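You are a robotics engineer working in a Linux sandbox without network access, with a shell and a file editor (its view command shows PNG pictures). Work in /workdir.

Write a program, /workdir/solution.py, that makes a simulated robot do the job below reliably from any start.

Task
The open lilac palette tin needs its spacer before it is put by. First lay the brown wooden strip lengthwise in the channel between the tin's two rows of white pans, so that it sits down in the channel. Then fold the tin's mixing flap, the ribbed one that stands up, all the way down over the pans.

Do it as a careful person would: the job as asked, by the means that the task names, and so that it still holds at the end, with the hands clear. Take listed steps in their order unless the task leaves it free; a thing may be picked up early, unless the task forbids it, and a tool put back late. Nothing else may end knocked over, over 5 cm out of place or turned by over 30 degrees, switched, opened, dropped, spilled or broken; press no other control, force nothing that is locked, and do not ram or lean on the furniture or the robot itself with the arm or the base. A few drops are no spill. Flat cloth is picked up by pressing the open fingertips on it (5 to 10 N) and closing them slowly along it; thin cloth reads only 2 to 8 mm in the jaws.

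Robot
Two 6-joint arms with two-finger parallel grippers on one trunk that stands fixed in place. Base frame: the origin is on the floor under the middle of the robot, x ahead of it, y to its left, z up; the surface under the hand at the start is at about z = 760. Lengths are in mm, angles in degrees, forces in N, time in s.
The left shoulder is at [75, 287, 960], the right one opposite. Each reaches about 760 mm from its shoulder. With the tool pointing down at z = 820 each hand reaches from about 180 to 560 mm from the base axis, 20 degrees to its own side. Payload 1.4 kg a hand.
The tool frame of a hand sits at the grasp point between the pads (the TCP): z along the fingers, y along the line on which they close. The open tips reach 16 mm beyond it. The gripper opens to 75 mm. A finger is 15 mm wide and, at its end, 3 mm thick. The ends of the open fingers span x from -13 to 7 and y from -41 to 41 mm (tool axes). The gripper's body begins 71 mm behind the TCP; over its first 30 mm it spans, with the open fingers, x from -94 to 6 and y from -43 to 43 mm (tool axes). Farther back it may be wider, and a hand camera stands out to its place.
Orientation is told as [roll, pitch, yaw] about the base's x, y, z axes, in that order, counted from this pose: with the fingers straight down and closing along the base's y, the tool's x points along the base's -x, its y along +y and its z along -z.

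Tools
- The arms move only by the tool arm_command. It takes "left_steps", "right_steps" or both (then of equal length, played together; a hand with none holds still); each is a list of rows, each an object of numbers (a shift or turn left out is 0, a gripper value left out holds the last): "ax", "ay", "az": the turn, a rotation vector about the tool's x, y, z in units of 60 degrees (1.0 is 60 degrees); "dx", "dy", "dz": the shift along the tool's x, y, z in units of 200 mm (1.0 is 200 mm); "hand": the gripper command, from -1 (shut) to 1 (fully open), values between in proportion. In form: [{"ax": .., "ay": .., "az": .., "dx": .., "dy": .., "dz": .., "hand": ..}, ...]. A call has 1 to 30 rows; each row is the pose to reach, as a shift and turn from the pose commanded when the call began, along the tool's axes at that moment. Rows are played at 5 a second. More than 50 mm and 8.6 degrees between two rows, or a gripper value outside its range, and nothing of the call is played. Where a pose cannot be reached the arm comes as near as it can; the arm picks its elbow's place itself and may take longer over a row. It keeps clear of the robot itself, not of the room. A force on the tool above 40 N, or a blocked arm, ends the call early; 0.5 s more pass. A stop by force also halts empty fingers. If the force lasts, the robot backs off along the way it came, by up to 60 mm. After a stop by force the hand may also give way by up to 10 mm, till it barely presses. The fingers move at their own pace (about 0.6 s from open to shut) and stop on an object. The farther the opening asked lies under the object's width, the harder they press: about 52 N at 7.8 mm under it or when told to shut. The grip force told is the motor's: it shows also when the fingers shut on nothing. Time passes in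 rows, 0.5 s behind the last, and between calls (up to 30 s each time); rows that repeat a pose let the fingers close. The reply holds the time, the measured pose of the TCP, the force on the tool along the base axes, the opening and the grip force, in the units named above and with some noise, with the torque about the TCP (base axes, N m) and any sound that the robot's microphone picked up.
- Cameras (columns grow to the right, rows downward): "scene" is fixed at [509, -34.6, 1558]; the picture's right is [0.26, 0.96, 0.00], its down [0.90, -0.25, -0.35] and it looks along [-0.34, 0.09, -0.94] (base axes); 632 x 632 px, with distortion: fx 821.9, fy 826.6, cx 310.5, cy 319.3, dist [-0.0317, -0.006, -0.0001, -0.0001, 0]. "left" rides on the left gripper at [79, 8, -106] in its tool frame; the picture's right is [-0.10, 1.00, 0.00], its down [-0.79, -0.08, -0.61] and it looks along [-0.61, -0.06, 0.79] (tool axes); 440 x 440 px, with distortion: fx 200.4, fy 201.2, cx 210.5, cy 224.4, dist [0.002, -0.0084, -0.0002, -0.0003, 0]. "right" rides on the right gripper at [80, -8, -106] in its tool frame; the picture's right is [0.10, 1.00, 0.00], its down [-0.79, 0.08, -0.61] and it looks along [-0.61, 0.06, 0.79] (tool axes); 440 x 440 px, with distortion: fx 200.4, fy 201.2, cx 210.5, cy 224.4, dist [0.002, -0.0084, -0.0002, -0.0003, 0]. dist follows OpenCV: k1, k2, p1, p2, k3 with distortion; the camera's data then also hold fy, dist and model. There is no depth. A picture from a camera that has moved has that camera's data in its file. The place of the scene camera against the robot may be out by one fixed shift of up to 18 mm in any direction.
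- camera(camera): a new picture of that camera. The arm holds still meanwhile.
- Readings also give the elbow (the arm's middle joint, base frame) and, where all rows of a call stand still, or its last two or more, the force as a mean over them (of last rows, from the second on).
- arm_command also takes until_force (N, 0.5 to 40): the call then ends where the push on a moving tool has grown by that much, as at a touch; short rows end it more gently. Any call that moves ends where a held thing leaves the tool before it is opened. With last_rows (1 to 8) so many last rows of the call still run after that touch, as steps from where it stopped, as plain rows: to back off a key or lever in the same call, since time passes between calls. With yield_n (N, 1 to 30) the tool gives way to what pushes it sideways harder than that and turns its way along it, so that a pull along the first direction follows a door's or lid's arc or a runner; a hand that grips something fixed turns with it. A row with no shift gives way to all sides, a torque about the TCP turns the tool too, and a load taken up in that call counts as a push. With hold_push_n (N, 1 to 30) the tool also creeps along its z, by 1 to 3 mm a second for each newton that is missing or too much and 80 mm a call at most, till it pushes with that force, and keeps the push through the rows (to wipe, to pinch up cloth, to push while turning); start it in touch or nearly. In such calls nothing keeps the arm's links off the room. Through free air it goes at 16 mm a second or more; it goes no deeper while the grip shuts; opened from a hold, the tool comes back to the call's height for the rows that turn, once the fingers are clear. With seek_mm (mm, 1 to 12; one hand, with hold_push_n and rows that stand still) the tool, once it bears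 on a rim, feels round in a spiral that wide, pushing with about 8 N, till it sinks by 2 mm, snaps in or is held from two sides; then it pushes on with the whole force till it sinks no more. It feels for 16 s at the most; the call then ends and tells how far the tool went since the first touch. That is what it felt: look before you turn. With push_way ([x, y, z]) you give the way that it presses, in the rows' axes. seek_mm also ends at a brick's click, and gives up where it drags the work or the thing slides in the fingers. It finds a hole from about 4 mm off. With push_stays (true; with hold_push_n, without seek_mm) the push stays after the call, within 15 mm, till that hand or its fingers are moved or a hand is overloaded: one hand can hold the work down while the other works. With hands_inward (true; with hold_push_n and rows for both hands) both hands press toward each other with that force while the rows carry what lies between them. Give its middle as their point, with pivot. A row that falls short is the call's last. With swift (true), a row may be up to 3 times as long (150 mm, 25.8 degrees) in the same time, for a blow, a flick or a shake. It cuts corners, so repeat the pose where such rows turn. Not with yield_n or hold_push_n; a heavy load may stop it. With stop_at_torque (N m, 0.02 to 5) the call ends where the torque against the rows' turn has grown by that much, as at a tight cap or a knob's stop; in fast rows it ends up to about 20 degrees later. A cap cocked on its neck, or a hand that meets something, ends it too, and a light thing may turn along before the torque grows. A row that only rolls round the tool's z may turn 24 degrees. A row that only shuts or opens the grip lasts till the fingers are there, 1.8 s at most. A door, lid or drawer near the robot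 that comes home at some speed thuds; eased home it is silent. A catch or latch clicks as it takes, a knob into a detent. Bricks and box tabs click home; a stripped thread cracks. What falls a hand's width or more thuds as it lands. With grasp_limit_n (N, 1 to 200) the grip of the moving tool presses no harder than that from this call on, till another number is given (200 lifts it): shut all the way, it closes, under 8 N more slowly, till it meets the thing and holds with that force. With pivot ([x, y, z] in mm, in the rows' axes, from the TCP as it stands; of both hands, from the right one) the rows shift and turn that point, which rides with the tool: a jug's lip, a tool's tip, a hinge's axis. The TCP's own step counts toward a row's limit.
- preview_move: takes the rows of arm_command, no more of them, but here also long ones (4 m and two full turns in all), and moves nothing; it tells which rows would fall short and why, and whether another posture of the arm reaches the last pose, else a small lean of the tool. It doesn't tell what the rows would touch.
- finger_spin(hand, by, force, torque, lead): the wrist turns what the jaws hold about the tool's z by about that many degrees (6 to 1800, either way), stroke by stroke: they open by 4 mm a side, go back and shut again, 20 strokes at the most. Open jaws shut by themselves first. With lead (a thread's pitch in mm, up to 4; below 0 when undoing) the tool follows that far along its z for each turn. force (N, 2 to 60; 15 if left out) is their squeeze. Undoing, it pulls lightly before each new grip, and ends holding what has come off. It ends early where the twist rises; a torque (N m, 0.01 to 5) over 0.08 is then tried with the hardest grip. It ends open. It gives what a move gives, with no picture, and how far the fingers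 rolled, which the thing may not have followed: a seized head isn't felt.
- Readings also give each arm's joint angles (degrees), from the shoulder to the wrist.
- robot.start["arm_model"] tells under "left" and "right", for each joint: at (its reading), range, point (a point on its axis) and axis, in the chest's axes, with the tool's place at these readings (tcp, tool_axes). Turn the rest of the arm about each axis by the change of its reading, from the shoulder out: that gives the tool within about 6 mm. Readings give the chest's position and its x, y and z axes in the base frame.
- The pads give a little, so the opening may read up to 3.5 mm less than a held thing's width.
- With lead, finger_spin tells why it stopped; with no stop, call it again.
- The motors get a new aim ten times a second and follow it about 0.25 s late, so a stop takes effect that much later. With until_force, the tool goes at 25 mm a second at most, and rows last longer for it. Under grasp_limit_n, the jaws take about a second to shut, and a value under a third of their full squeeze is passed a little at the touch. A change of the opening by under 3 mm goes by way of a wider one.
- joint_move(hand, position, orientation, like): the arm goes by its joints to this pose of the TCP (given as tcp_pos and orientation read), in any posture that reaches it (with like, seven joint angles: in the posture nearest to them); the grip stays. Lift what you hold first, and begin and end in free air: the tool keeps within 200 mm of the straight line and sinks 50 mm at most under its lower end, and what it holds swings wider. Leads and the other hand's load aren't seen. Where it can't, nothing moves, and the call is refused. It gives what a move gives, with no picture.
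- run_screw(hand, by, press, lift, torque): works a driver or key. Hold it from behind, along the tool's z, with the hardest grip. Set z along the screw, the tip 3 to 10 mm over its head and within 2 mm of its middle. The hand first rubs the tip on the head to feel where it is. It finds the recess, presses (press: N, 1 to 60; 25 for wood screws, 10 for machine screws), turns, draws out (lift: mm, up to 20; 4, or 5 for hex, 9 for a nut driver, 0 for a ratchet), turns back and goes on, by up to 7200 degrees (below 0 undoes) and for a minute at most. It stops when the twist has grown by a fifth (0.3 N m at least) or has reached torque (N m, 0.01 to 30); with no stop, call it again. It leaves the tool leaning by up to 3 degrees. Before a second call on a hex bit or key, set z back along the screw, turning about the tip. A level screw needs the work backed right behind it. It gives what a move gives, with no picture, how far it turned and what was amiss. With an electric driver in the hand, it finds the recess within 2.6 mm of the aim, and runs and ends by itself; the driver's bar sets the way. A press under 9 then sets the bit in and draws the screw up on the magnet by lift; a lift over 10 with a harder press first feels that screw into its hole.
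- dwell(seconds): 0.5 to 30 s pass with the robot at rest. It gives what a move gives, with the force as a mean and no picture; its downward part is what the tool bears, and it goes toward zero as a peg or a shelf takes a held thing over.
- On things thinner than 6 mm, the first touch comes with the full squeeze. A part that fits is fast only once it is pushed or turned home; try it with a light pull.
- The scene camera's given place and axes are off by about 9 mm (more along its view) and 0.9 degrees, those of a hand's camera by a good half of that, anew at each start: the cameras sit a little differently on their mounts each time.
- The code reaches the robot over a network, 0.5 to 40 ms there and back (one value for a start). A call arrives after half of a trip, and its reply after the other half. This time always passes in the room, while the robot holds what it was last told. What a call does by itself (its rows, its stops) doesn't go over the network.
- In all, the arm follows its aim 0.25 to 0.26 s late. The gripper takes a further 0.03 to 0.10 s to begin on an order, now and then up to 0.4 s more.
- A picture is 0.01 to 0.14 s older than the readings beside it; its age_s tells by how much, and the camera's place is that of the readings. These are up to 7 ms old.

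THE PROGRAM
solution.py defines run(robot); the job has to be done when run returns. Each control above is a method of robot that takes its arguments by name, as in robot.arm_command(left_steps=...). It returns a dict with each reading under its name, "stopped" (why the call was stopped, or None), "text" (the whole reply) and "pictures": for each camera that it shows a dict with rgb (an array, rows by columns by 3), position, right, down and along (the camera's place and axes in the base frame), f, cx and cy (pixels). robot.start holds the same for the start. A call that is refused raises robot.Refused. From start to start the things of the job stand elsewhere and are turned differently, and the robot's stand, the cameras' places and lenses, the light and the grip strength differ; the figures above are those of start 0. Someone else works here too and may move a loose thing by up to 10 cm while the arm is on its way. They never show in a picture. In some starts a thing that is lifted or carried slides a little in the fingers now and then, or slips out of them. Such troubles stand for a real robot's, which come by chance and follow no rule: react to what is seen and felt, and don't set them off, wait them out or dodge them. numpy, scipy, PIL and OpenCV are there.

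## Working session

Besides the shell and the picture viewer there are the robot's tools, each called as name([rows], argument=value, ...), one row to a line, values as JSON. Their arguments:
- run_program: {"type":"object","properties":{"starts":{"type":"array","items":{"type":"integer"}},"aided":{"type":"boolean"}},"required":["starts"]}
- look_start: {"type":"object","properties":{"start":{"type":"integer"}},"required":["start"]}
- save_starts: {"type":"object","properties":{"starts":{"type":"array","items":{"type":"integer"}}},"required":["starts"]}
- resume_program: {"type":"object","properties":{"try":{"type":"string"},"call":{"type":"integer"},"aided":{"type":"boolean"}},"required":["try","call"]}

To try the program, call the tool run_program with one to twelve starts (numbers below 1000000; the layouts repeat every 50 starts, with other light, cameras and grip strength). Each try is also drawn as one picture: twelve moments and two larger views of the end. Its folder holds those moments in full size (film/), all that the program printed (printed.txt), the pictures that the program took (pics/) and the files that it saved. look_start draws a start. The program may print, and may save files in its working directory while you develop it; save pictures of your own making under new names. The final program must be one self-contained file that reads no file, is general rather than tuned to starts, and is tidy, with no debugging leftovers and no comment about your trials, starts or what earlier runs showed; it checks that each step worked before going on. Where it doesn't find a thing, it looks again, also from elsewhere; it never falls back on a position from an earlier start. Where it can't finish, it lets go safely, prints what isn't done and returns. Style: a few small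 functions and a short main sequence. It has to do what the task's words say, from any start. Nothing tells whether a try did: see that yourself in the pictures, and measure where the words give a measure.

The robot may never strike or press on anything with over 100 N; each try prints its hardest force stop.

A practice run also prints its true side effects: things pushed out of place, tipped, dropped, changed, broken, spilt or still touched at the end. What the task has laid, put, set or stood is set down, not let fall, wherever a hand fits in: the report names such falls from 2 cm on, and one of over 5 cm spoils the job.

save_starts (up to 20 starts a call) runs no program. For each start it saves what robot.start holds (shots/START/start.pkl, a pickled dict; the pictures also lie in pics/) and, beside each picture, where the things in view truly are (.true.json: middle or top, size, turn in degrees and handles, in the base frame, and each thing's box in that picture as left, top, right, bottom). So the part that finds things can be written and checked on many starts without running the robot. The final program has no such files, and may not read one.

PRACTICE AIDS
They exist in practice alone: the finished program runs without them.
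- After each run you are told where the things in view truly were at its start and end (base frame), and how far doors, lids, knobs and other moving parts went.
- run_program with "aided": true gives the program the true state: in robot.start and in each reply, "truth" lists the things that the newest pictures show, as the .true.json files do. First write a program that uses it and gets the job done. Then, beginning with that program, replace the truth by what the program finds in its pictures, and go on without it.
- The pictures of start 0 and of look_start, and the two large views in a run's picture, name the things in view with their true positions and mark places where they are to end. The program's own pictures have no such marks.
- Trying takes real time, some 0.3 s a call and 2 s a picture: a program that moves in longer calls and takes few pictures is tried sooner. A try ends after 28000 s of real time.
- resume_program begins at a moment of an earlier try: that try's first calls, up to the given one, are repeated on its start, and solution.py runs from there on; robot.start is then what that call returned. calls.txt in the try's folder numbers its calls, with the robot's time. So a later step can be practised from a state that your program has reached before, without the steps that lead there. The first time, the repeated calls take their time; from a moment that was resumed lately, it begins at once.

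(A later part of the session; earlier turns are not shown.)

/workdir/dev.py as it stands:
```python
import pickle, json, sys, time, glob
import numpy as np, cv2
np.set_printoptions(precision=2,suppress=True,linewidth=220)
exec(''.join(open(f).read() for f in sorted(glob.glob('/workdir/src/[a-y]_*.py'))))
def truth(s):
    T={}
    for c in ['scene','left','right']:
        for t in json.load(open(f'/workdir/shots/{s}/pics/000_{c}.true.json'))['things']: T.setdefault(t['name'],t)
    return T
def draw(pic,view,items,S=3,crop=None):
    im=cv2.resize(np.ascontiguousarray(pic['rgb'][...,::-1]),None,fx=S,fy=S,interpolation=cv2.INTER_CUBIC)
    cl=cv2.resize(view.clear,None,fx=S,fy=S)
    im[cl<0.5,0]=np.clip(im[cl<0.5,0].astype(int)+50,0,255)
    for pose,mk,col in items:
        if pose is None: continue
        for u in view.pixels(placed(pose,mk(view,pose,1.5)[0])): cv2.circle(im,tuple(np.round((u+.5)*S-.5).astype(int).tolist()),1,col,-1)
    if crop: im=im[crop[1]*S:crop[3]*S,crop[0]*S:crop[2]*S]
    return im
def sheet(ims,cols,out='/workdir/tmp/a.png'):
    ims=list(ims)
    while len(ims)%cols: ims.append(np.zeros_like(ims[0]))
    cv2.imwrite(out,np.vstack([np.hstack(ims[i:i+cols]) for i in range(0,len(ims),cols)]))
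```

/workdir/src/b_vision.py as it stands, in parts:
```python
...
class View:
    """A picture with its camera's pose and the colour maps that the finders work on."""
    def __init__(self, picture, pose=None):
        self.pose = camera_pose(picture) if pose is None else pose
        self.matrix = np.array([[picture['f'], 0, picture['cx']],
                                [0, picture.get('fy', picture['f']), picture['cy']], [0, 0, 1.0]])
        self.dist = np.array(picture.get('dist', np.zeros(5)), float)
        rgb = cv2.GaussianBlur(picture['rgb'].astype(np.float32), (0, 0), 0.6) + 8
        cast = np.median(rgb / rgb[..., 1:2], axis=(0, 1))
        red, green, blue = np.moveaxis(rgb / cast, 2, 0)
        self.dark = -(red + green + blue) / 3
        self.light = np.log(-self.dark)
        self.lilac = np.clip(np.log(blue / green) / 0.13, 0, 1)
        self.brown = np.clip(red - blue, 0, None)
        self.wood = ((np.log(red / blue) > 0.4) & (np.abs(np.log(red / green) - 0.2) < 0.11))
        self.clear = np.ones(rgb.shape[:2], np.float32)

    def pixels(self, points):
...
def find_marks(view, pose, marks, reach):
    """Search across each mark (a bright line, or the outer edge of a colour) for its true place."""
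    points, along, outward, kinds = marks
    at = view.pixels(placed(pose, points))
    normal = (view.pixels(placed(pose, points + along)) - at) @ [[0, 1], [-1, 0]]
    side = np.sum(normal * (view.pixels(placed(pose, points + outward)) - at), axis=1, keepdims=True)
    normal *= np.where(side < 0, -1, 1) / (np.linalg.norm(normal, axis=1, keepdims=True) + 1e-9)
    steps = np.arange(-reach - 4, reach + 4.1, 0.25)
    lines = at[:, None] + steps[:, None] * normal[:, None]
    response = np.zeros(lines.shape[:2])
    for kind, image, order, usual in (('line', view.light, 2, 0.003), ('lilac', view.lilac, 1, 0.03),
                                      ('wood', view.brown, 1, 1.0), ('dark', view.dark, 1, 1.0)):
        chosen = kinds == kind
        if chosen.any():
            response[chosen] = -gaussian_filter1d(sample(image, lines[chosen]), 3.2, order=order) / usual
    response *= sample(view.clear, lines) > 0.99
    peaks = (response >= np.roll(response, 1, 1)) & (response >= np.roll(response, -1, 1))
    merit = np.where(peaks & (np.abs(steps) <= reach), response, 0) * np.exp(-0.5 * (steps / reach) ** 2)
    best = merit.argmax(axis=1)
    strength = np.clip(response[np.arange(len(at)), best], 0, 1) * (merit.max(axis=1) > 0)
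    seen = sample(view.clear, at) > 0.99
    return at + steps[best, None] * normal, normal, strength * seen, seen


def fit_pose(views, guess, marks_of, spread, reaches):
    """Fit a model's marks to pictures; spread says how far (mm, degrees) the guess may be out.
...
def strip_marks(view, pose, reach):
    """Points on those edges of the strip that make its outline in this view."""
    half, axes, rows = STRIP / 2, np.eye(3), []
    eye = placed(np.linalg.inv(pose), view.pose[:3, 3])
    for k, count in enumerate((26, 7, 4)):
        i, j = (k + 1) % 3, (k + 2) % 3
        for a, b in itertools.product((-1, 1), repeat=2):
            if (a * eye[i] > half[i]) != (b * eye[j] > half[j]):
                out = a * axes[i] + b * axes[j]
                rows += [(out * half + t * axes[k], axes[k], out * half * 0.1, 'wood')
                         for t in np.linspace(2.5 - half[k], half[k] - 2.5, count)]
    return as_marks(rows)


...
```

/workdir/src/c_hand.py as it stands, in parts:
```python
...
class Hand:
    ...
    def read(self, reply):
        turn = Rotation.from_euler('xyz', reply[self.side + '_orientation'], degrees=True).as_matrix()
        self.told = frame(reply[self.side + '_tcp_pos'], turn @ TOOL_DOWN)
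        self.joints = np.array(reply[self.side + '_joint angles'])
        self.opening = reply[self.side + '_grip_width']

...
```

run_program(starts=[12,1,5], aided=true)

```text
start 12: the program ran to its end; ended at 178 s after 66 calls; force stops 0; side effects: none; picture: runs/008_start12/film.png
truly, at the start (base frame, mm): wooden strip middle [412.0, 163.0, 765.0], turned 38.0 degrees; pan rack channel top [509.0, -5.0, 765.0], turned -90.0 degrees; mixing flap middle [469.0, -5.0, 809.0], turned to 100.0 degrees (shut 0.0, open 184.0); half pan middle [490.0, -55.0, 770.0], turned -90.0 degrees; half pan middle [490.0, -38.0, 770.0], turned -90.0 degrees; half pan middle [490.0, -22.0, 770.0], turned -90.0 degrees; half pan middle [490.0, -5.0, 770.0], turned -90.0 degrees; half pan middle [490.0, 12.0, 770.0], turned -90.0 degrees; half pan middle [490.0, 28.0, 770.0], turned -90.0 degrees; steel ruler middle [510.0, 540.0, 761.0], turned -89.0 degrees; palette tin middle [509.0, -5.0, 769.0], turned -90.0 degrees; pan rack middle [509.0, -5.0, 768.0], turned -90.0 degrees; half pan middle [490.0, 45.0, 770.0], turned -90.0 degrees; half pan middle [527.0, -55.0, 770.0], turned -90.0 degrees; half pan middle [527.0, -39.0, 770.0], turned -90.0 degrees; half pan middle [527.0, -22.0, 770.0], turned -90.0 degrees
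truly, at the end (base frame, mm): wooden strip middle [412.0, 163.0, 765.0], turned 38.0 degrees; pan rack channel top [508.0, -5.0, 765.0], turned -90.0 degrees; mixing flap middle [469.0, -5.0, 809.0], turned to 100.0 degrees (shut 0.0, open 184.0); half pan middle [490.0, -21.0, 770.0], turned -90.0 degrees; half pan middle [490.0, -40.0, 770.0], turned -90.0 degrees; half pan middle [527.0, -22.0, 770.0], turned -90.0 degrees; half pan middle [527.0, -39.0, 770.0], turned -90.0 degrees; pan rack spring tab middle [480.0, -39.0, 769.0], turned to -1.6 degrees (shut -5.0, open 12.0); half pan middle [490.0, -5.0, 770.0], turned -90.0 degrees; palette tin middle [509.0, -5.0, 769.0], turned -90.0 degrees; pan rack middle [508.0, -5.0, 768.0], turned -90.0 degrees; half pan middle [490.0, -56.0, 770.0], turned -90.0 degrees; half pan middle [527.0, -5.0, 770.0], turned -90.0 degrees; pan rack spring tab middle [537.0, -22.0, 769.0], turned to -1.3 degrees (shut -5.0, open 12.0); pan rack spring tab middle [537.0, -39.0, 769.0], turned to -1.3 degrees (shut -5.0, open 12.0); half pan middle [527.0, -56.0, 770.0], turned -90.0 degrees
truly, parts that move: mixing flap turns from 0 (shut) to 184 (open) degrees: 100 at the start, 100 to 100 on the way, 100 at the end; palette lid turns from 0 (shut) to 180 (open) degrees: 180 at the start, 180 to 180 on the way, 180 at the end; pan rack spring tab turns from -5 (shut) to 12 (open) degrees: -1.6 at the start, -1.6 to -1.6 on the way, -1.6 at the end; pan rack spring tab turns from -5 (shut) to 12 (open) degrees: -1.3 at the start, -1.3 to -1.3 on the way, -1.3 at the end; pan rack spring tab turns from -5 (shut) to 12 (open) degrees: -1.3 at the start, -1.3 to -1.3 on the way, -1.3 at the end
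6, 806.1] [0.4, -19.7, 89.9] F [-4.4, -3.0, -1.4] w 15.3  
   [41] r 107.5 [513.3, -16.0, 810.2] [-0.9, -20.4, 90.3] F [-8.2, -4.1, 0.7] w 15.3  
   [42] r 113.5 [509.4, -19.1, 813.2] [0.0, -20.1, 90.1] F [-0.9, -1.4, 0.2] w 15.3  
RES D3 [-1.14, -0.74, -1.05, 0.13] [1.29, 0.94, 3.3, 0.08]
   [43] r 114.2 [510.3, -19.4, 820.2] [-0.1, -20.2, 90.1] F [-4.8, -2.1, -0.6] w 15.3  
   [44] r 120.1 [506.2, -20.0, 807.1] [0.4, -19.7, 89.7] F [-0.2, -1.0, -0.5] w 15.3  
   [45] r 120.8 [515.0, -15.2, 808.8] [-0.9, -20.5, 90.1] F [-8.2, -5.0, -0.1] w 15.3  
   [46] r 126.8 [510.0, -16.9, 805.8] [0.3, -19.9, 89.7] F [6.2, 3.7, 0.0] w 15.3  
   [47] r 127.5 [502.6, -21.3, 810.5] [1.0, -19.5, 89.5] F [9.8, 3.6, -1.3] w 15.3  
   [48] r 133.4 [506.5, -20.2, 806.1] [0.4, -19.8, 90.0] F [0.1, 0.3, -1.3] w 15.3  
   [49] r 134.1 [508.4, -17.5, 802.7] [-0.3, -20.2, 90.2] F [3.6, 1.8, 1.5] w 15.3  
   [50] r 140.1 [509.7, -16.6, 809.6] [0.0, -20.0, 90.0] F [-5.3, -2.8, -0.8] w 15.3  
   [51] r 140.8 [511.4, -16.0, 822.6] [-0.4, -20.2, 90.2] F [0.2, 0.6, -0.4] w 15.3  
   [52] r 146.7 [505.4, -18.9, 806.4] [0.6, -19.5, 89.9] F [-3.8, -2.4, -1.5] w 15.3  
   [53] r 147.4 [515.2, -16.8, 809.3] [-0.8, -20.2, 90.3] F [-6.0, -3.3, 1.5] w 15.3  
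   [54] r 153.4 [510.7, -19.7, 810.4] [0.1, -19.9, 89.8] F [-11.9, -5.3, -0.3] w 15.3  
RES D4 [-1.07, -1.02, -2.45, -0.05] [0.86, 0.48, 2.32, 0.13]
   [55] r 154.1 [514.4, -16.5, 822.3] [-0.7, -20.3, 90.1] F [-2.5, -0.9, 0.4] w 15.3  
   [56] r 157.4 [509.7, -19.0, 807.1] [0.3, -19.8, 89.9] F [4.3, 1.4, -0.4] w 15.3  
   [57] r 158.1 [510.4, -18.7, 802.9] [0.1, -19.9, 90.0] F [-5.6, -2.6, 0.2] w 15.3  
   [58] r 161.5 [506.0, -17.6, 809.7] [0.3, -19.8, 89.8] F [-1.7, -0.8, -0.5] w 15.3  
   [59] r 162.2 [505.5, -17.5, 813.8] [0.4, -19.7, 89.8] F [-3.4, -1.3, -1.8] w 15.3  
   [60] r 165.5 [508.0, -17.2, 804.4] [0.6, -19.7, 89.9] F [0.9, 0.3, -0.7] w 15.3  
   [61] r 166.2 [504.2, -18.0, 795.9] [0.5, -19.7, 89.9] F [8.6, 4.6, -0.5] w 15.4  
   [62] r 169.6 [508.0, -15.7, 810.6] [-0.3, -20.0, 90.1] F [0.2, 0.0, 0.2] w 15.3  
   [63] r 170.3 [513.9, -15.5, 824.5] [-0.9, -20.3, 90.3] F [-10.7, -5.6, -0.7] w 15.3  
   [64] r 173.6 [511.0, -20.0, 811.9] [-0.1, -20.0, 89.9] F [-4.4, -2.7, -0.5] w 15.3  
   [65] r 174.3 [514.2, -17.5, 810.8] [-1.0, -20.5, 90.2] F [-6.2, -3.5, 0.1] w 15.3  
   [66] r 177.6 [506.8, -19.1, 809.4] [0.1, -19.8, 89.9] F [0.7, 0.2, 0.7] w 15.3  
RES D5 [-0.74, -0.8, -1.16, -0.03] [0.93, 0.68, 2.69, 0.08]
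cpu 3.274710075

start 1: the program ran to its end; ended at 178 s after 66 calls; force stops 0; side effects: none; picture: runs/008_start1/film.png
truly, at the start (base frame, mm): wooden strip middle [308.0, 50.0, 765.0], turned -127.0 degrees; pan rack channel top [409.0, -105.0, 765.0], turned -90.0 degrees; mixing flap middle [369.0, -105.0, 809.0], turned to 100.0 degrees (shut 0.0, open 184.0); pan rack spring tab middle [380.0, -155.0, 769.0], turned to -1.3 degrees (shut -5.0, open 12.0); half pan middle [390.0, -155.0, 770.0], turned -90.0 degrees; pan rack spring tab middle [380.0, -138.0, 769.0], turned to -1.3 degrees (shut -5.0, open 12.0); half pan middle [390.0, -138.0, 770.0], turned -90.0 degrees; pan rack spring tab middle [380.0, -122.0, 769.0], turned to -1.3 degrees (shut -5.0, open 12.0); half pan middle [390.0, -122.0, 770.0], turned -90.0 degrees; half pan middle [427.0, -155.0, 770.0], turned -90.0 degrees; pan rack spring tab middle [380.0, -105.0, 769.0], turned to -1.3 degrees (shut -5.0, open 12.0); half pan middle [427.0, -138.0, 770.0], turned -90.0 degrees; half pan middle [390.0, -105.0, 770.0], turned -90.0 degrees; half pan middle [427.0, -122.0, 770.0], turned -90.0 degrees; pan rack spring tab middle [380.0, -88.0, 769.0], turned to -1.3 degrees (shut -5.0, open 12.0); pan rack spring tab middle [380.0, -55.0, 769.0], turned to -1.3 degrees (shut -5.0, open 12.0)
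truly, at the end (base frame, mm): wooden strip middle [308.0, 50.0, 765.0], turned -127.0 degrees; pan rack channel top [409.0, -105.0, 765.0], turned -90.0 degrees; mixing flap middle [369.0, -105.0, 809.0], turned to 100.0 degrees (shut 0.0, open 184.0); half pan middle [390.0, -122.0, 770.0], turned -90.0 degrees; half pan middle [390.0, -105.0, 770.0], turned -90.0 degrees; palette tin middle [409.0, -105.0, 769.0], turned -90.0 degrees; half pan middle [427.0, -122.0, 770.0], turned -90.0 degrees; pan rack middle [409.0, -105.0, 768.0], turned -90.0 degrees; half pan middle [390.0, -138.0, 770.0], turned -90.0 degrees; half pan middle [427.0, -105.0, 770.0], turned -90.0 degrees; pan rack spring tab middle [380.0, -122.0, 769.0], turned to -1.3 degrees (shut -5.0, open 12.0); pan rack spring tab middle [380.0, -105.0, 769.0], turned to -1.3 degrees (shut -5.0, open 12.0); half pan middle [427.0, -138.0, 770.0], turned -90.0 degrees; pan rack spring tab middle [437.0, -122.0, 769.0], turned to -1.3 degrees (shut -5.0, open 12.0); pan rack spring tab middle [380.0, -138.0, 769.0], turned to -1.3 degrees (shut -5.0, open 12.0); half pan middle [390.0, -88.0, 770.0], turned -90.0 degrees
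truly, parts that move: mixing flap turns from 0 (shut) to 184 (open) degrees: 100 at the start, 100 to 100 on the way, 100 at the end; pan rack spring tab turns from -5 (shut) to 12 (open) degrees: -1.3 at the start, -1.3 to -1.3 on the way, -1.3 at the end; pan rack spring tab turns from -5 (shut) to 12 (open) degrees: -1.3 at the start, -1.3 to -1.3 on the way, -1.3 at the end; pan rack spring tab turns from -5 (shut) to 12 (open) degrees: -1.3 at the start, -1.3 to -1.3 on the way, -1.3 at the end; pan rack spring tab turns from -5 (shut) to 12 (open) degrees: -1.3 at the start, -1.3 to -1.3 on the way, -1.3 at the end; pan rack spring tab turns from -5 (shut) to 12 (open) degrees: -1.3 at the start, -1.3 to -1.3 on the way, -1.3 at the end; pan rack spring tab turns from -5 (shut) to 12 (open) degrees: -1.3 at the start, -1.3 to -1.3 on the way, -1.3 at the end; pan rack spring tab turns from -5 (shut) to 12 (open) degrees: -1.3 at the start, -1.3 to -1.3 on the way, -1.3 at the end
90.1] F [-3.0, -1.4, 0.3] w 14.4  
   [41] r 107.4 [410.4, -119.0, 804.5] [0.3, -19.9, 89.9] F [-4.9, -1.2, 1.3] w 14.4  
   [42] r 113.3 [410.6, -118.4, 810.0] [-0.2, -20.1, 90.3] F [-0.8, 0.2, -0.6] w 14.4  
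RES D3 [-0.18, -0.36, -0.52, 0.08] [0.62, 0.68, 0.85, 0.12]
   [43] r 114.1 [405.7, -121.0, 810.2] [1.0, -19.6, 89.9] F [-0.6, 0.4, -3.1] w 14.4  
   [44] r 120.0 [407.8, -119.2, 811.3] [-0.2, -19.7, 90.0] F [-0.1, -1.0, 0.0] w 14.4  
   [45] r 120.8 [410.6, -118.1, 803.8] [0.1, -19.6, 89.9] F [-4.7, -1.9, 0.7] w 14.4  
   [46] r 126.7 [410.3, -116.9, 809.5] [0.1, -19.9, 90.0] F [-4.3, -2.1, -0.3] w 14.4  
   [47] r 127.5 [406.4, -119.2, 814.5] [0.3, -19.8, 89.9] F [4.7, 2.1, -1.9] w 14.4  
   [48] r 133.4 [406.7, -120.8, 809.0] [0.3, -19.7, 89.8] F [-1.9, -1.1, 0.2] w 14.4  
   [49] r 134.1 [410.2, -116.7, 805.8] [-0.7, -20.2, 90.2] F [3.2, -0.2, 1.0] w 14.4  
   [50] r 140.1 [409.7, -117.0, 807.8] [0.2, -19.9, 89.9] F [-0.8, -1.1, 0.2] w 14.4  
   [51] r 140.8 [406.0, -119.1, 811.1] [1.2, -19.4, 89.6] F [-0.9, 0.4, -2.1] w 14.4  
   [52] r 146.8 [407.8, -116.8, 811.0] [0.0, -20.0, 89.9] F [2.1, 0.0, -0.7] w 14.4  
   [53] r 147.5 [410.7, -118.8, 802.7] [0.4, -19.8, 89.7] F [-4.7, -1.0, 0.9] w 14.4  
   [54] r 153.4 [410.6, -119.4, 809.0] [-0.1, -19.7, 90.1] F [-0.4, -1.5, 0.3] w 14.4  
RES D4 [-0.33, -0.65, -0.42, -0.03] [0.48, 0.51, 0.56, 0.06]
   [55] r 154.2 [411.1, -119.5, 813.6] [0.4, -19.5, 89.9] F [-1.4, 0.2, -1.5] w 14.4  
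   [56] r 157.5 [409.6, -119.2, 807.8] [0.1, -19.7, 90.0] F [-2.7, -0.3, -1.2] w 14.4  
   [57] r 158.2 [412.5, -116.9, 807.7] [-0.7, -20.0, 90.3] F [0.0, -0.6, 1.8] w 14.4  
   [58] r 161.5 [406.0, -117.3, 811.3] [0.2, -19.8, 90.0] F [-0.4, -0.2, 0.3] w 14.4  
   [59] r 162.3 [404.1, -117.5, 813.2] [0.9, -19.5, 89.8] F [-1.6, -1.8, -1.2] w 14.4  
   [60] r 165.6 [409.7, -116.3, 809.9] [0.2, -20.0, 90.0] F [-1.3, -1.9, 0.6] w 14.4  
   [61] r 166.3 [406.6, -116.6, 803.1] [-0.1, -20.2, 90.0] F [1.4, 0.0, 1.4] w 14.4  
   [62] r 169.7 [406.2, -118.0, 806.6] [0.3, -19.8, 90.0] F [-2.4, -1.5, -0.7] w 14.4  
   [63] r 170.4 [409.6, -120.1, 813.6] [0.8, -19.5, 89.7] F [-0.9, 1.3, -2.0] w 14.4  
   [64] r 173.7 [409.8, -120.0, 809.9] [0.2, -19.8, 89.9] F [-0.1, -0.4, -0.2] w 14.4  
   [65] r 174.4 [413.4, -117.7, 806.9] [-0.6, -20.2, 90.2] F [-2.9, -0.3, 2.1] w 14.4  
   [66] r 177.8 [406.6, -118.7, 808.0] [0.2, -19.9, 90.0] F [1.8, -0.1, -0.6] w 14.4  
RES D5 [-1.01, -0.95, -1.09, 0.05] [0.41, 0.45, 0.77, 0.04]
cpu 3.468030944

start 5: the program ran to its end; ended at 179 s after 66 calls; force stops 0; side effects: none; picture: runs/008_start5/film.png
truly, at the start (base frame, mm): wooden strip middle [366.0, 128.0, 765.0], turned -31.0 degrees; pan rack channel top [459.0, -55.0, 765.0], turned -90.0 degrees; mixing flap middle [419.0, -55.0, 809.0], turned to 100.0 degrees (shut 0.0, open 184.0); half pan middle [440.0, -105.0, 770.0], turned -90.0 degrees; half pan middle [440.0, -88.0, 770.0], turned -90.0 degrees; half pan middle [440.0, -72.0, 770.0], turned -90.0 degrees; half pan middle [477.0, -105.0, 770.0], turned -90.0 degrees; half pan middle [440.0, -55.0, 770.0], turned -90.0 degrees; half pan middle [477.0, -88.0, 770.0], turned -90.0 degrees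; half pan middle [477.0, -72.0, 770.0], turned -90.0 degrees; half pan middle [440.0, -38.0, 770.0], turned -90.0 degrees; palette tin middle [459.0, -55.0, 769.0], turned -90.0 degrees; pan rack middle [459.0, -55.0, 768.0], turned -90.0 degrees; half pan middle [477.0, -55.0, 770.0], turned -90.0 degrees; half pan middle [440.0, -22.0, 770.0], turned -90.0 degrees; half pan middle [440.0, -5.0, 770.0], turned -90.0 degrees
truly, at the end (base frame, mm): wooden strip middle [366.0, 128.0, 765.0], turned -31.0 degrees; pan rack channel top [459.0, -55.0, 765.0], turned -90.0 degrees; mixing flap middle [419.0, -55.0, 809.0], turned to 100.0 degrees (shut 0.0, open 184.0); half pan middle [477.0, -72.0, 770.0], turned -90.0 degrees; half pan middle [440.0, -72.0, 770.0], turned -90.0 degrees; palette tin middle [459.0, -55.0, 769.0], turned -90.0 degrees; pan rack middle [459.0, -55.0, 768.0], turned -90.0 degrees; half pan middle [477.0, -55.0, 770.0], turned -90.0 degrees; half pan middle [440.0, -55.0, 770.0], turned -90.0 degrees; half pan middle [477.0, -88.0, 770.0], turned -90.0 degrees; half pan middle [440.0, -88.0, 770.0], turned -90.0 degrees; pan rack spring tab middle [487.0, -72.0, 769.0], turned to -1.3 degrees (shut -5.0, open 12.0); pan rack spring tab middle [430.0, -72.0, 769.0], turned to -1.3 degrees (shut -5.0, open 12.0); pan rack spring tab middle [487.0, -55.0, 769.0], turned to -1.3 degrees (shut -5.0, open 12.0); pan rack spring tab middle [487.0, -88.0, 769.0], turned to -1.3 degrees (shut -5.0, open 12.0); pan rack spring tab middle [430.0, -88.0, 769.0], turned to -1.3 degrees (shut -5.0, open 12.0)
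truly, parts that move: mixing flap turns from 0 (shut) to 184 (open) degrees: 100 at the start, 100 to 100 on the way, 100 at the end; palette lid turns from 0 (shut) to 180 (open) degrees: 180 at the start, 180 to 180 on the way, 180 at the end; pan rack spring tab turns from -5 (shut) to 12 (open) degrees: -1.3 at the start, -1.3 to -1.3 on the way, -1.3 at the end; pan rack spring tab turns from -5 (shut) to 12 (open) degrees: -1.3 at the start, -1.3 to -1.3 on the way, -1.3 at the end; pan rack spring tab turns from -5 (shut) to 12 (open) degrees: -1.3 at the start, -1.3 to -1.3 on the way, -1.3 at the end; pan rack spring tab turns from -5 (shut) to 12 (open) degrees: -1.3 at the start, -1.3 to -1.3 on the way, -1.3 at the end; pan rack spring tab turns from -5 (shut) to 12 (open) degrees: -1.3 at the start, -1.3 to -1.3 on the way, -1.3 at the end
58.1, -65.7, 809.8] [-0.1, -20.2, 90.1] F [2.7, 0.9, 0.8] w 14.9  
   [41] r 108.1 [460.8, -68.3, 806.0] [0.0, -20.1, 90.1] F [-5.0, -2.4, 1.0] w 14.9  
   [42] r 114.0 [459.0, -69.0, 810.1] [0.2, -20.0, 90.1] F [3.0, 1.3, 0.4] w 14.9  
RES D3 [-0.83, -0.36, -1.1, 0.12] [0.81, 0.41, 0.62, 0.11]
   [43] r 114.8 [457.5, -71.1, 812.4] [0.9, -19.6, 89.8] F [-1.7, 0.1, -2.7] w 14.9  
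   [44] r 120.7 [456.9, -69.5, 809.6] [0.2, -20.0, 90.1] F [-1.1, -0.6, -0.4] w 14.9  
   [45] r 121.5 [462.2, -66.9, 804.6] [0.0, -20.1, 90.1] F [-5.6, -2.2, 0.9] w 14.9  
   [46] r 127.4 [459.7, -66.8, 809.1] [0.1, -19.9, 89.9] F [-0.7, -0.3, -1.4] w 14.9  
   [47] r 128.1 [455.9, -69.3, 812.0] [0.4, -19.7, 89.7] F [6.7, 2.5, -1.2] w 14.9  
   [48] r 134.1 [457.3, -70.3, 810.4] [0.2, -19.8, 90.0] F [-3.9, -2.1, -0.8] w 14.9  
   [49] r 134.8 [460.3, -67.3, 807.9] [-0.5, -20.2, 90.2] F [-0.5, -1.8, 1.8] w 14.9  
   [50] r 140.8 [458.6, -67.4, 807.8] [0.2, -19.8, 89.9] F [-3.8, -1.8, -1.3] w 14.9  
   [51] r 141.5 [457.6, -68.1, 813.4] [0.7, -19.5, 89.7] F [-1.6, -1.3, -1.8] w 14.9  
   [52] r 147.5 [458.2, -67.0, 810.7] [0.1, -19.9, 90.1] F [1.0, 0.3, 0.8] w 14.9  
   [53] r 148.2 [460.9, -67.6, 804.5] [0.2, -19.7, 90.1] F [-6.5, -2.6, 1.0] w 14.9  
   [54] r 154.2 [461.1, -69.2, 808.8] [0.2, -20.1, 89.9] F [1.6, 1.3, -0.8] w 14.9  
RES D4 [-0.52, -0.67, -0.62, 0.04] [0.6, 0.4, 0.54, 0.09]
   [55] r 154.9 [461.0, -69.0, 813.7] [0.6, -19.9, 89.8] F [-2.9, -1.6, -0.6] w 14.9  
   [56] r 158.3 [459.3, -68.4, 809.3] [0.2, -19.9, 90.1] F [-3.1, -1.5, -0.8] w 14.9  
   [57] r 159.0 [461.6, -66.0, 809.6] [-0.5, -20.2, 90.4] F [-2.3, -1.4, 1.5] w 14.9  
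   [58] r 162.3 [457.2, -67.4, 810.3] [0.0, -19.9, 90.0] F [-1.1, -0.8, -0.6] w 14.9  
   [59] r 163.1 [455.4, -68.0, 812.3] [0.5, -19.6, 89.9] F [-0.9, 0.1, -1.8] w 14.9  
   [60] r 166.4 [460.4, -65.9, 810.2] [0.1, -20.0, 90.0] F [-3.3, -2.5, -0.6] w 14.9  
   [61] r 167.2 [457.1, -66.3, 802.3] [0.0, -20.0, 90.1] F [5.9, 2.1, -0.9] w 14.9  
   [62] r 170.5 [456.2, -68.3, 806.5] [0.4, -19.7, 89.8] F [-3.3, -1.1, 0.0] w 14.9  
   [63] r 171.2 [460.3, -68.9, 816.1] [0.4, -19.7, 89.9] F [-2.2, -0.2, -0.8] w 14.9  
   [64] r 174.6 [459.0, -69.3, 810.4] [0.2, -19.9, 90.1] F [-1.6, -0.6, 0.2] w 14.9  
   [65] r 175.3 [462.8, -66.8, 808.7] [-0.7, -20.4, 90.4] F [-2.2, -1.0, 1.8] w 14.9  
   [66] r 178.7 [457.1, -68.9, 808.6] [0.1, -19.8, 89.9] F [-1.2, 0.2, -0.5] w 14.9  
RES D5 [-0.79, -0.74, -0.79, 0.04] [0.72, 0.64, 0.62, 0.1]
cpu 3.44467264
```

```bash
cd /workdir; grep -H RES runs/008*/printed.txt
```

```text
runs/008_start1/printed.txt:RES D1 [-0.9, -0.17, -0.93, 0.16] [0.8, 0.37, 1.08, 0.09]
runs/008_start1/printed.txt:RES D2 [-0.79, -0.62, -0.62, 0.1] [0.5, 0.22, 0.29, 0.1]
runs/008_start1/printed.txt:RES D3 [-0.18, -0.36, -0.52, 0.08] [0.62, 0.68, 0.85, 0.12]
runs/008_start1/printed.txt:RES D4 [-0.33, -0.65, -0.42, -0.03] [0.48, 0.51, 0.56, 0.06]
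runs/008_start1/printed.txt:RES D5 [-1.01, -0.95, -1.09, 0.05] [0.41, 0.45, 0.77, 0.04]
runs/008_start12/printed.txt:RES D1 [-0.42, -0.17, -0.35, 0.05] [0.59, 0.59, 1.64, 0.09]
runs/008_start12/printed.txt:RES D2 [-0.66, -0.6, -1.42, 0.02] [0.67, 0.46, 2.18, 0.1]
runs/008_start12/printed.txt:RES D3 [-1.14, -0.74, -1.05, 0.13] [1.29, 0.94, 3.3, 0.08]
runs/008_start12/printed.txt:RES D4 [-1.07, -1.02, -2.45, -0.05] [0.86, 0.48, 2.32, 0.13]
runs/008_start12/printed.txt:RES D5 [-0.74, -0.8, -1.16, -0.03] [0.93, 0.68, 2.69, 0.08]
runs/008_start5/printed.txt:RES D1 [-1.12, -0.29, -1.28, 0.12] [0.83, 0.41, 2.02, 0.05]
runs/008_start5/printed.txt:RES D2 [-1.06, -0.58, -0.78, 0.04] [0.64, 0.3, 0.8, 0.09]
runs/008_start5/printed.txt:RES D3 [-0.83, -0.36, -1.1, 0.12] [0.81, 0.41, 0.62, 0.11]
runs/008_start5/printed.txt:RES D4 [-0.52, -0.67, -0.62, 0.04] [0.6, 0.4, 0.54, 0.09]
runs/008_start5/printed.txt:RES D5 [-0.79, -0.74, -0.79, 0.04] [0.72, 0.64, 0.62, 0.1]
```

```bash
cd /workdir; python3 - <<'E'
s=open('src/b_vision.py').read()
s=s.replace("""        self.brown = np.clip(red - blue, 0, None)
        self.wood = ((np.log(red / blue) > 0.4) & (np.abs(np.log(red / green) - 0.2) < 0.11))
""","""        self.brown = np.clip(red - blue, 0, None)
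        self.tint = np.clip(np.log(red / blue) / 0.5, 0, 1)
        self.wood = (self.tint > 0.8) & (np.abs(np.log(red / green) - 0.2) < 0.11)
""")
s=s.replace("""('wood', view.brown, 1, 1.0), ('dark', view.dark, 1, 1.0)):""","""('tint', view.tint, 1, 0.03), ('brown', view.brown, 1, 0.8),
                                      ('dark', view.dark, 1, 1.0)):""")
s=s.replace("out * half * 0.1, 'wood')","out * half * 0.1, 'tint' if reach > 2 else 'brown')")
open('src/b_vision.py','w').write(s)
E
cat > refit.py <<'E'
from dev import *
def load(run):
    d=sorted(glob.glob(f'/workdir/runs/{run}'))[-1]; return pickle.load(open(d+'/log.pkl','rb'))
def view_of(L,f):
    p=L[f['call']][2]['pictures'][f['camera']]; v=View(p,f['cam']); n=p['rgb'].shape[0]
    v.clear=np.unpackbits(f['clear'])[:n*n].reshape(n,n).astype(np.float32); return p,v
def eul(p): return Rotation.from_matrix(p[:3,:3]).as_euler('xyz',degrees=True)
if __name__=='__main__':
    L,F=load(sys.argv[1]); ims=[]
    for f in F:
        if f['name']!='strip_marks': continue
        p,v=view_of(L,f); g,q=fit_pose([v],f['guess'],strip_marks,f['spread'],f['reaches'])
        print(f['call'],f['pose'][:3,3],eul(f['pose']),round(f['share'],2),'->',g[:3,3],eul(g),round(q,2))
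E
python3 refit.py 006_start0; cat t4.py
```

```text
5 [341.04 111.85 759.11] [ 0.68 -0.11 24.53] 0.66 -> [341.41 111.18 759.76] [ 0.37 -0.18 25.48] 0.61
12 [350.14 106.83 764.49] [-0.12  2.39 27.54] 1.0 -> [347.22 105.33 765.49] [-0.03  0.54 27.55] 1.0
14 [350.76 109.65 764.24] [   0.15   -2.4  -152.47] 0.97 -> [346.35 107.17 765.51] [  -0.48   -0.55 -152.46] 1.0
16 [352.24 110.49 764.09] [   0.3    -1.93 -152.49] 0.95 -> [346.77 107.5  765.66] [  -0.11   -0.25 -152.41] 0.95
20 [351.29 110.56 763.74] [   0.64   -1.99 -152.43] 0.95 -> [345.92 107.7  764.97] [   0.29   -0.2  -152.38] 0.93
22 [351.92 110.52 764.34] [   0.54   -1.84 -152.45] 0.95 -> [346.49 107.58 765.78] [   0.1    -0.12 -152.39] 0.93
25 [349.07 106.45 784.83] [   1.07   -2.7  -152.76] 0.92 -> [343.33 103.64 786.57] [   0.65   -1.09 -152.29] 0.97
28 [408.48 -60.72 788.5 ] [  0.64   1.79 -88.33] 1.0 -> [408.48 -60.77 788.51] [  0.64   1.77 -88.32] 1.0
30 [412.11 -53.64 785.29] [  0.05   0.5  -88.51] 1.0 -> [412.12 -53.69 785.33] [  0.05   0.51 -88.5 ] 1.0
32 [411.28 -54.38 783.36] [ -0.13   0.   -88.32] 1.0 -> [411.29 -54.44 783.45] [ -0.13  -0.   -88.29] 1.0
34 [411.5  -53.85 779.2 ] [ -0.3    0.13 -88.54] 1.0 -> [411.52 -53.89 779.25] [ -0.3    0.11 -88.59] 1.0
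36 [412.13 -55.41 778.65] [ -0.17   0.   -88.32] 1.0 -> [412.13 -55.41 778.7 ] [ -0.17   0.01 -88.3 ] 1.0
38 [413.98 -52.75 774.49] [  0.     0.68 -88.59] 0.97 -> [414.02 -52.76 774.53] [ -0.     0.71 -88.67] 0.95
from dev import *
for s in range(40):
    d=pickle.load(open(f'shots/{s}/start.pkl','rb')); T=truth(s)
    O=np.array(T['pan rack channel']['top'])+[-.5,0,10]; S=np.array(T['wooden strip']['centre'])
    t=time.time()
    v=View(d['pictures']['scene'])
    g=spot_tin(v,range(0,360,6)); tin,q=fit_tin(v,g,True)
    line=f'{s:2d} tin {g[:3,3]-O} {yaw_of(g):.0f} -> {tin[:3,3]-O} {turn_of(tin)} q={q:.2f} |'
    for c in spot_strip(v):
        p,q=fit_strip([v],c)
        line+=f' strip {p[:3,3]-S} {(yaw_of(p)-T["wooden strip"]["yaw"]+90)%180-90:.1f} q={q:.2f}'
    print(line, round(time.time()-t,1))
```

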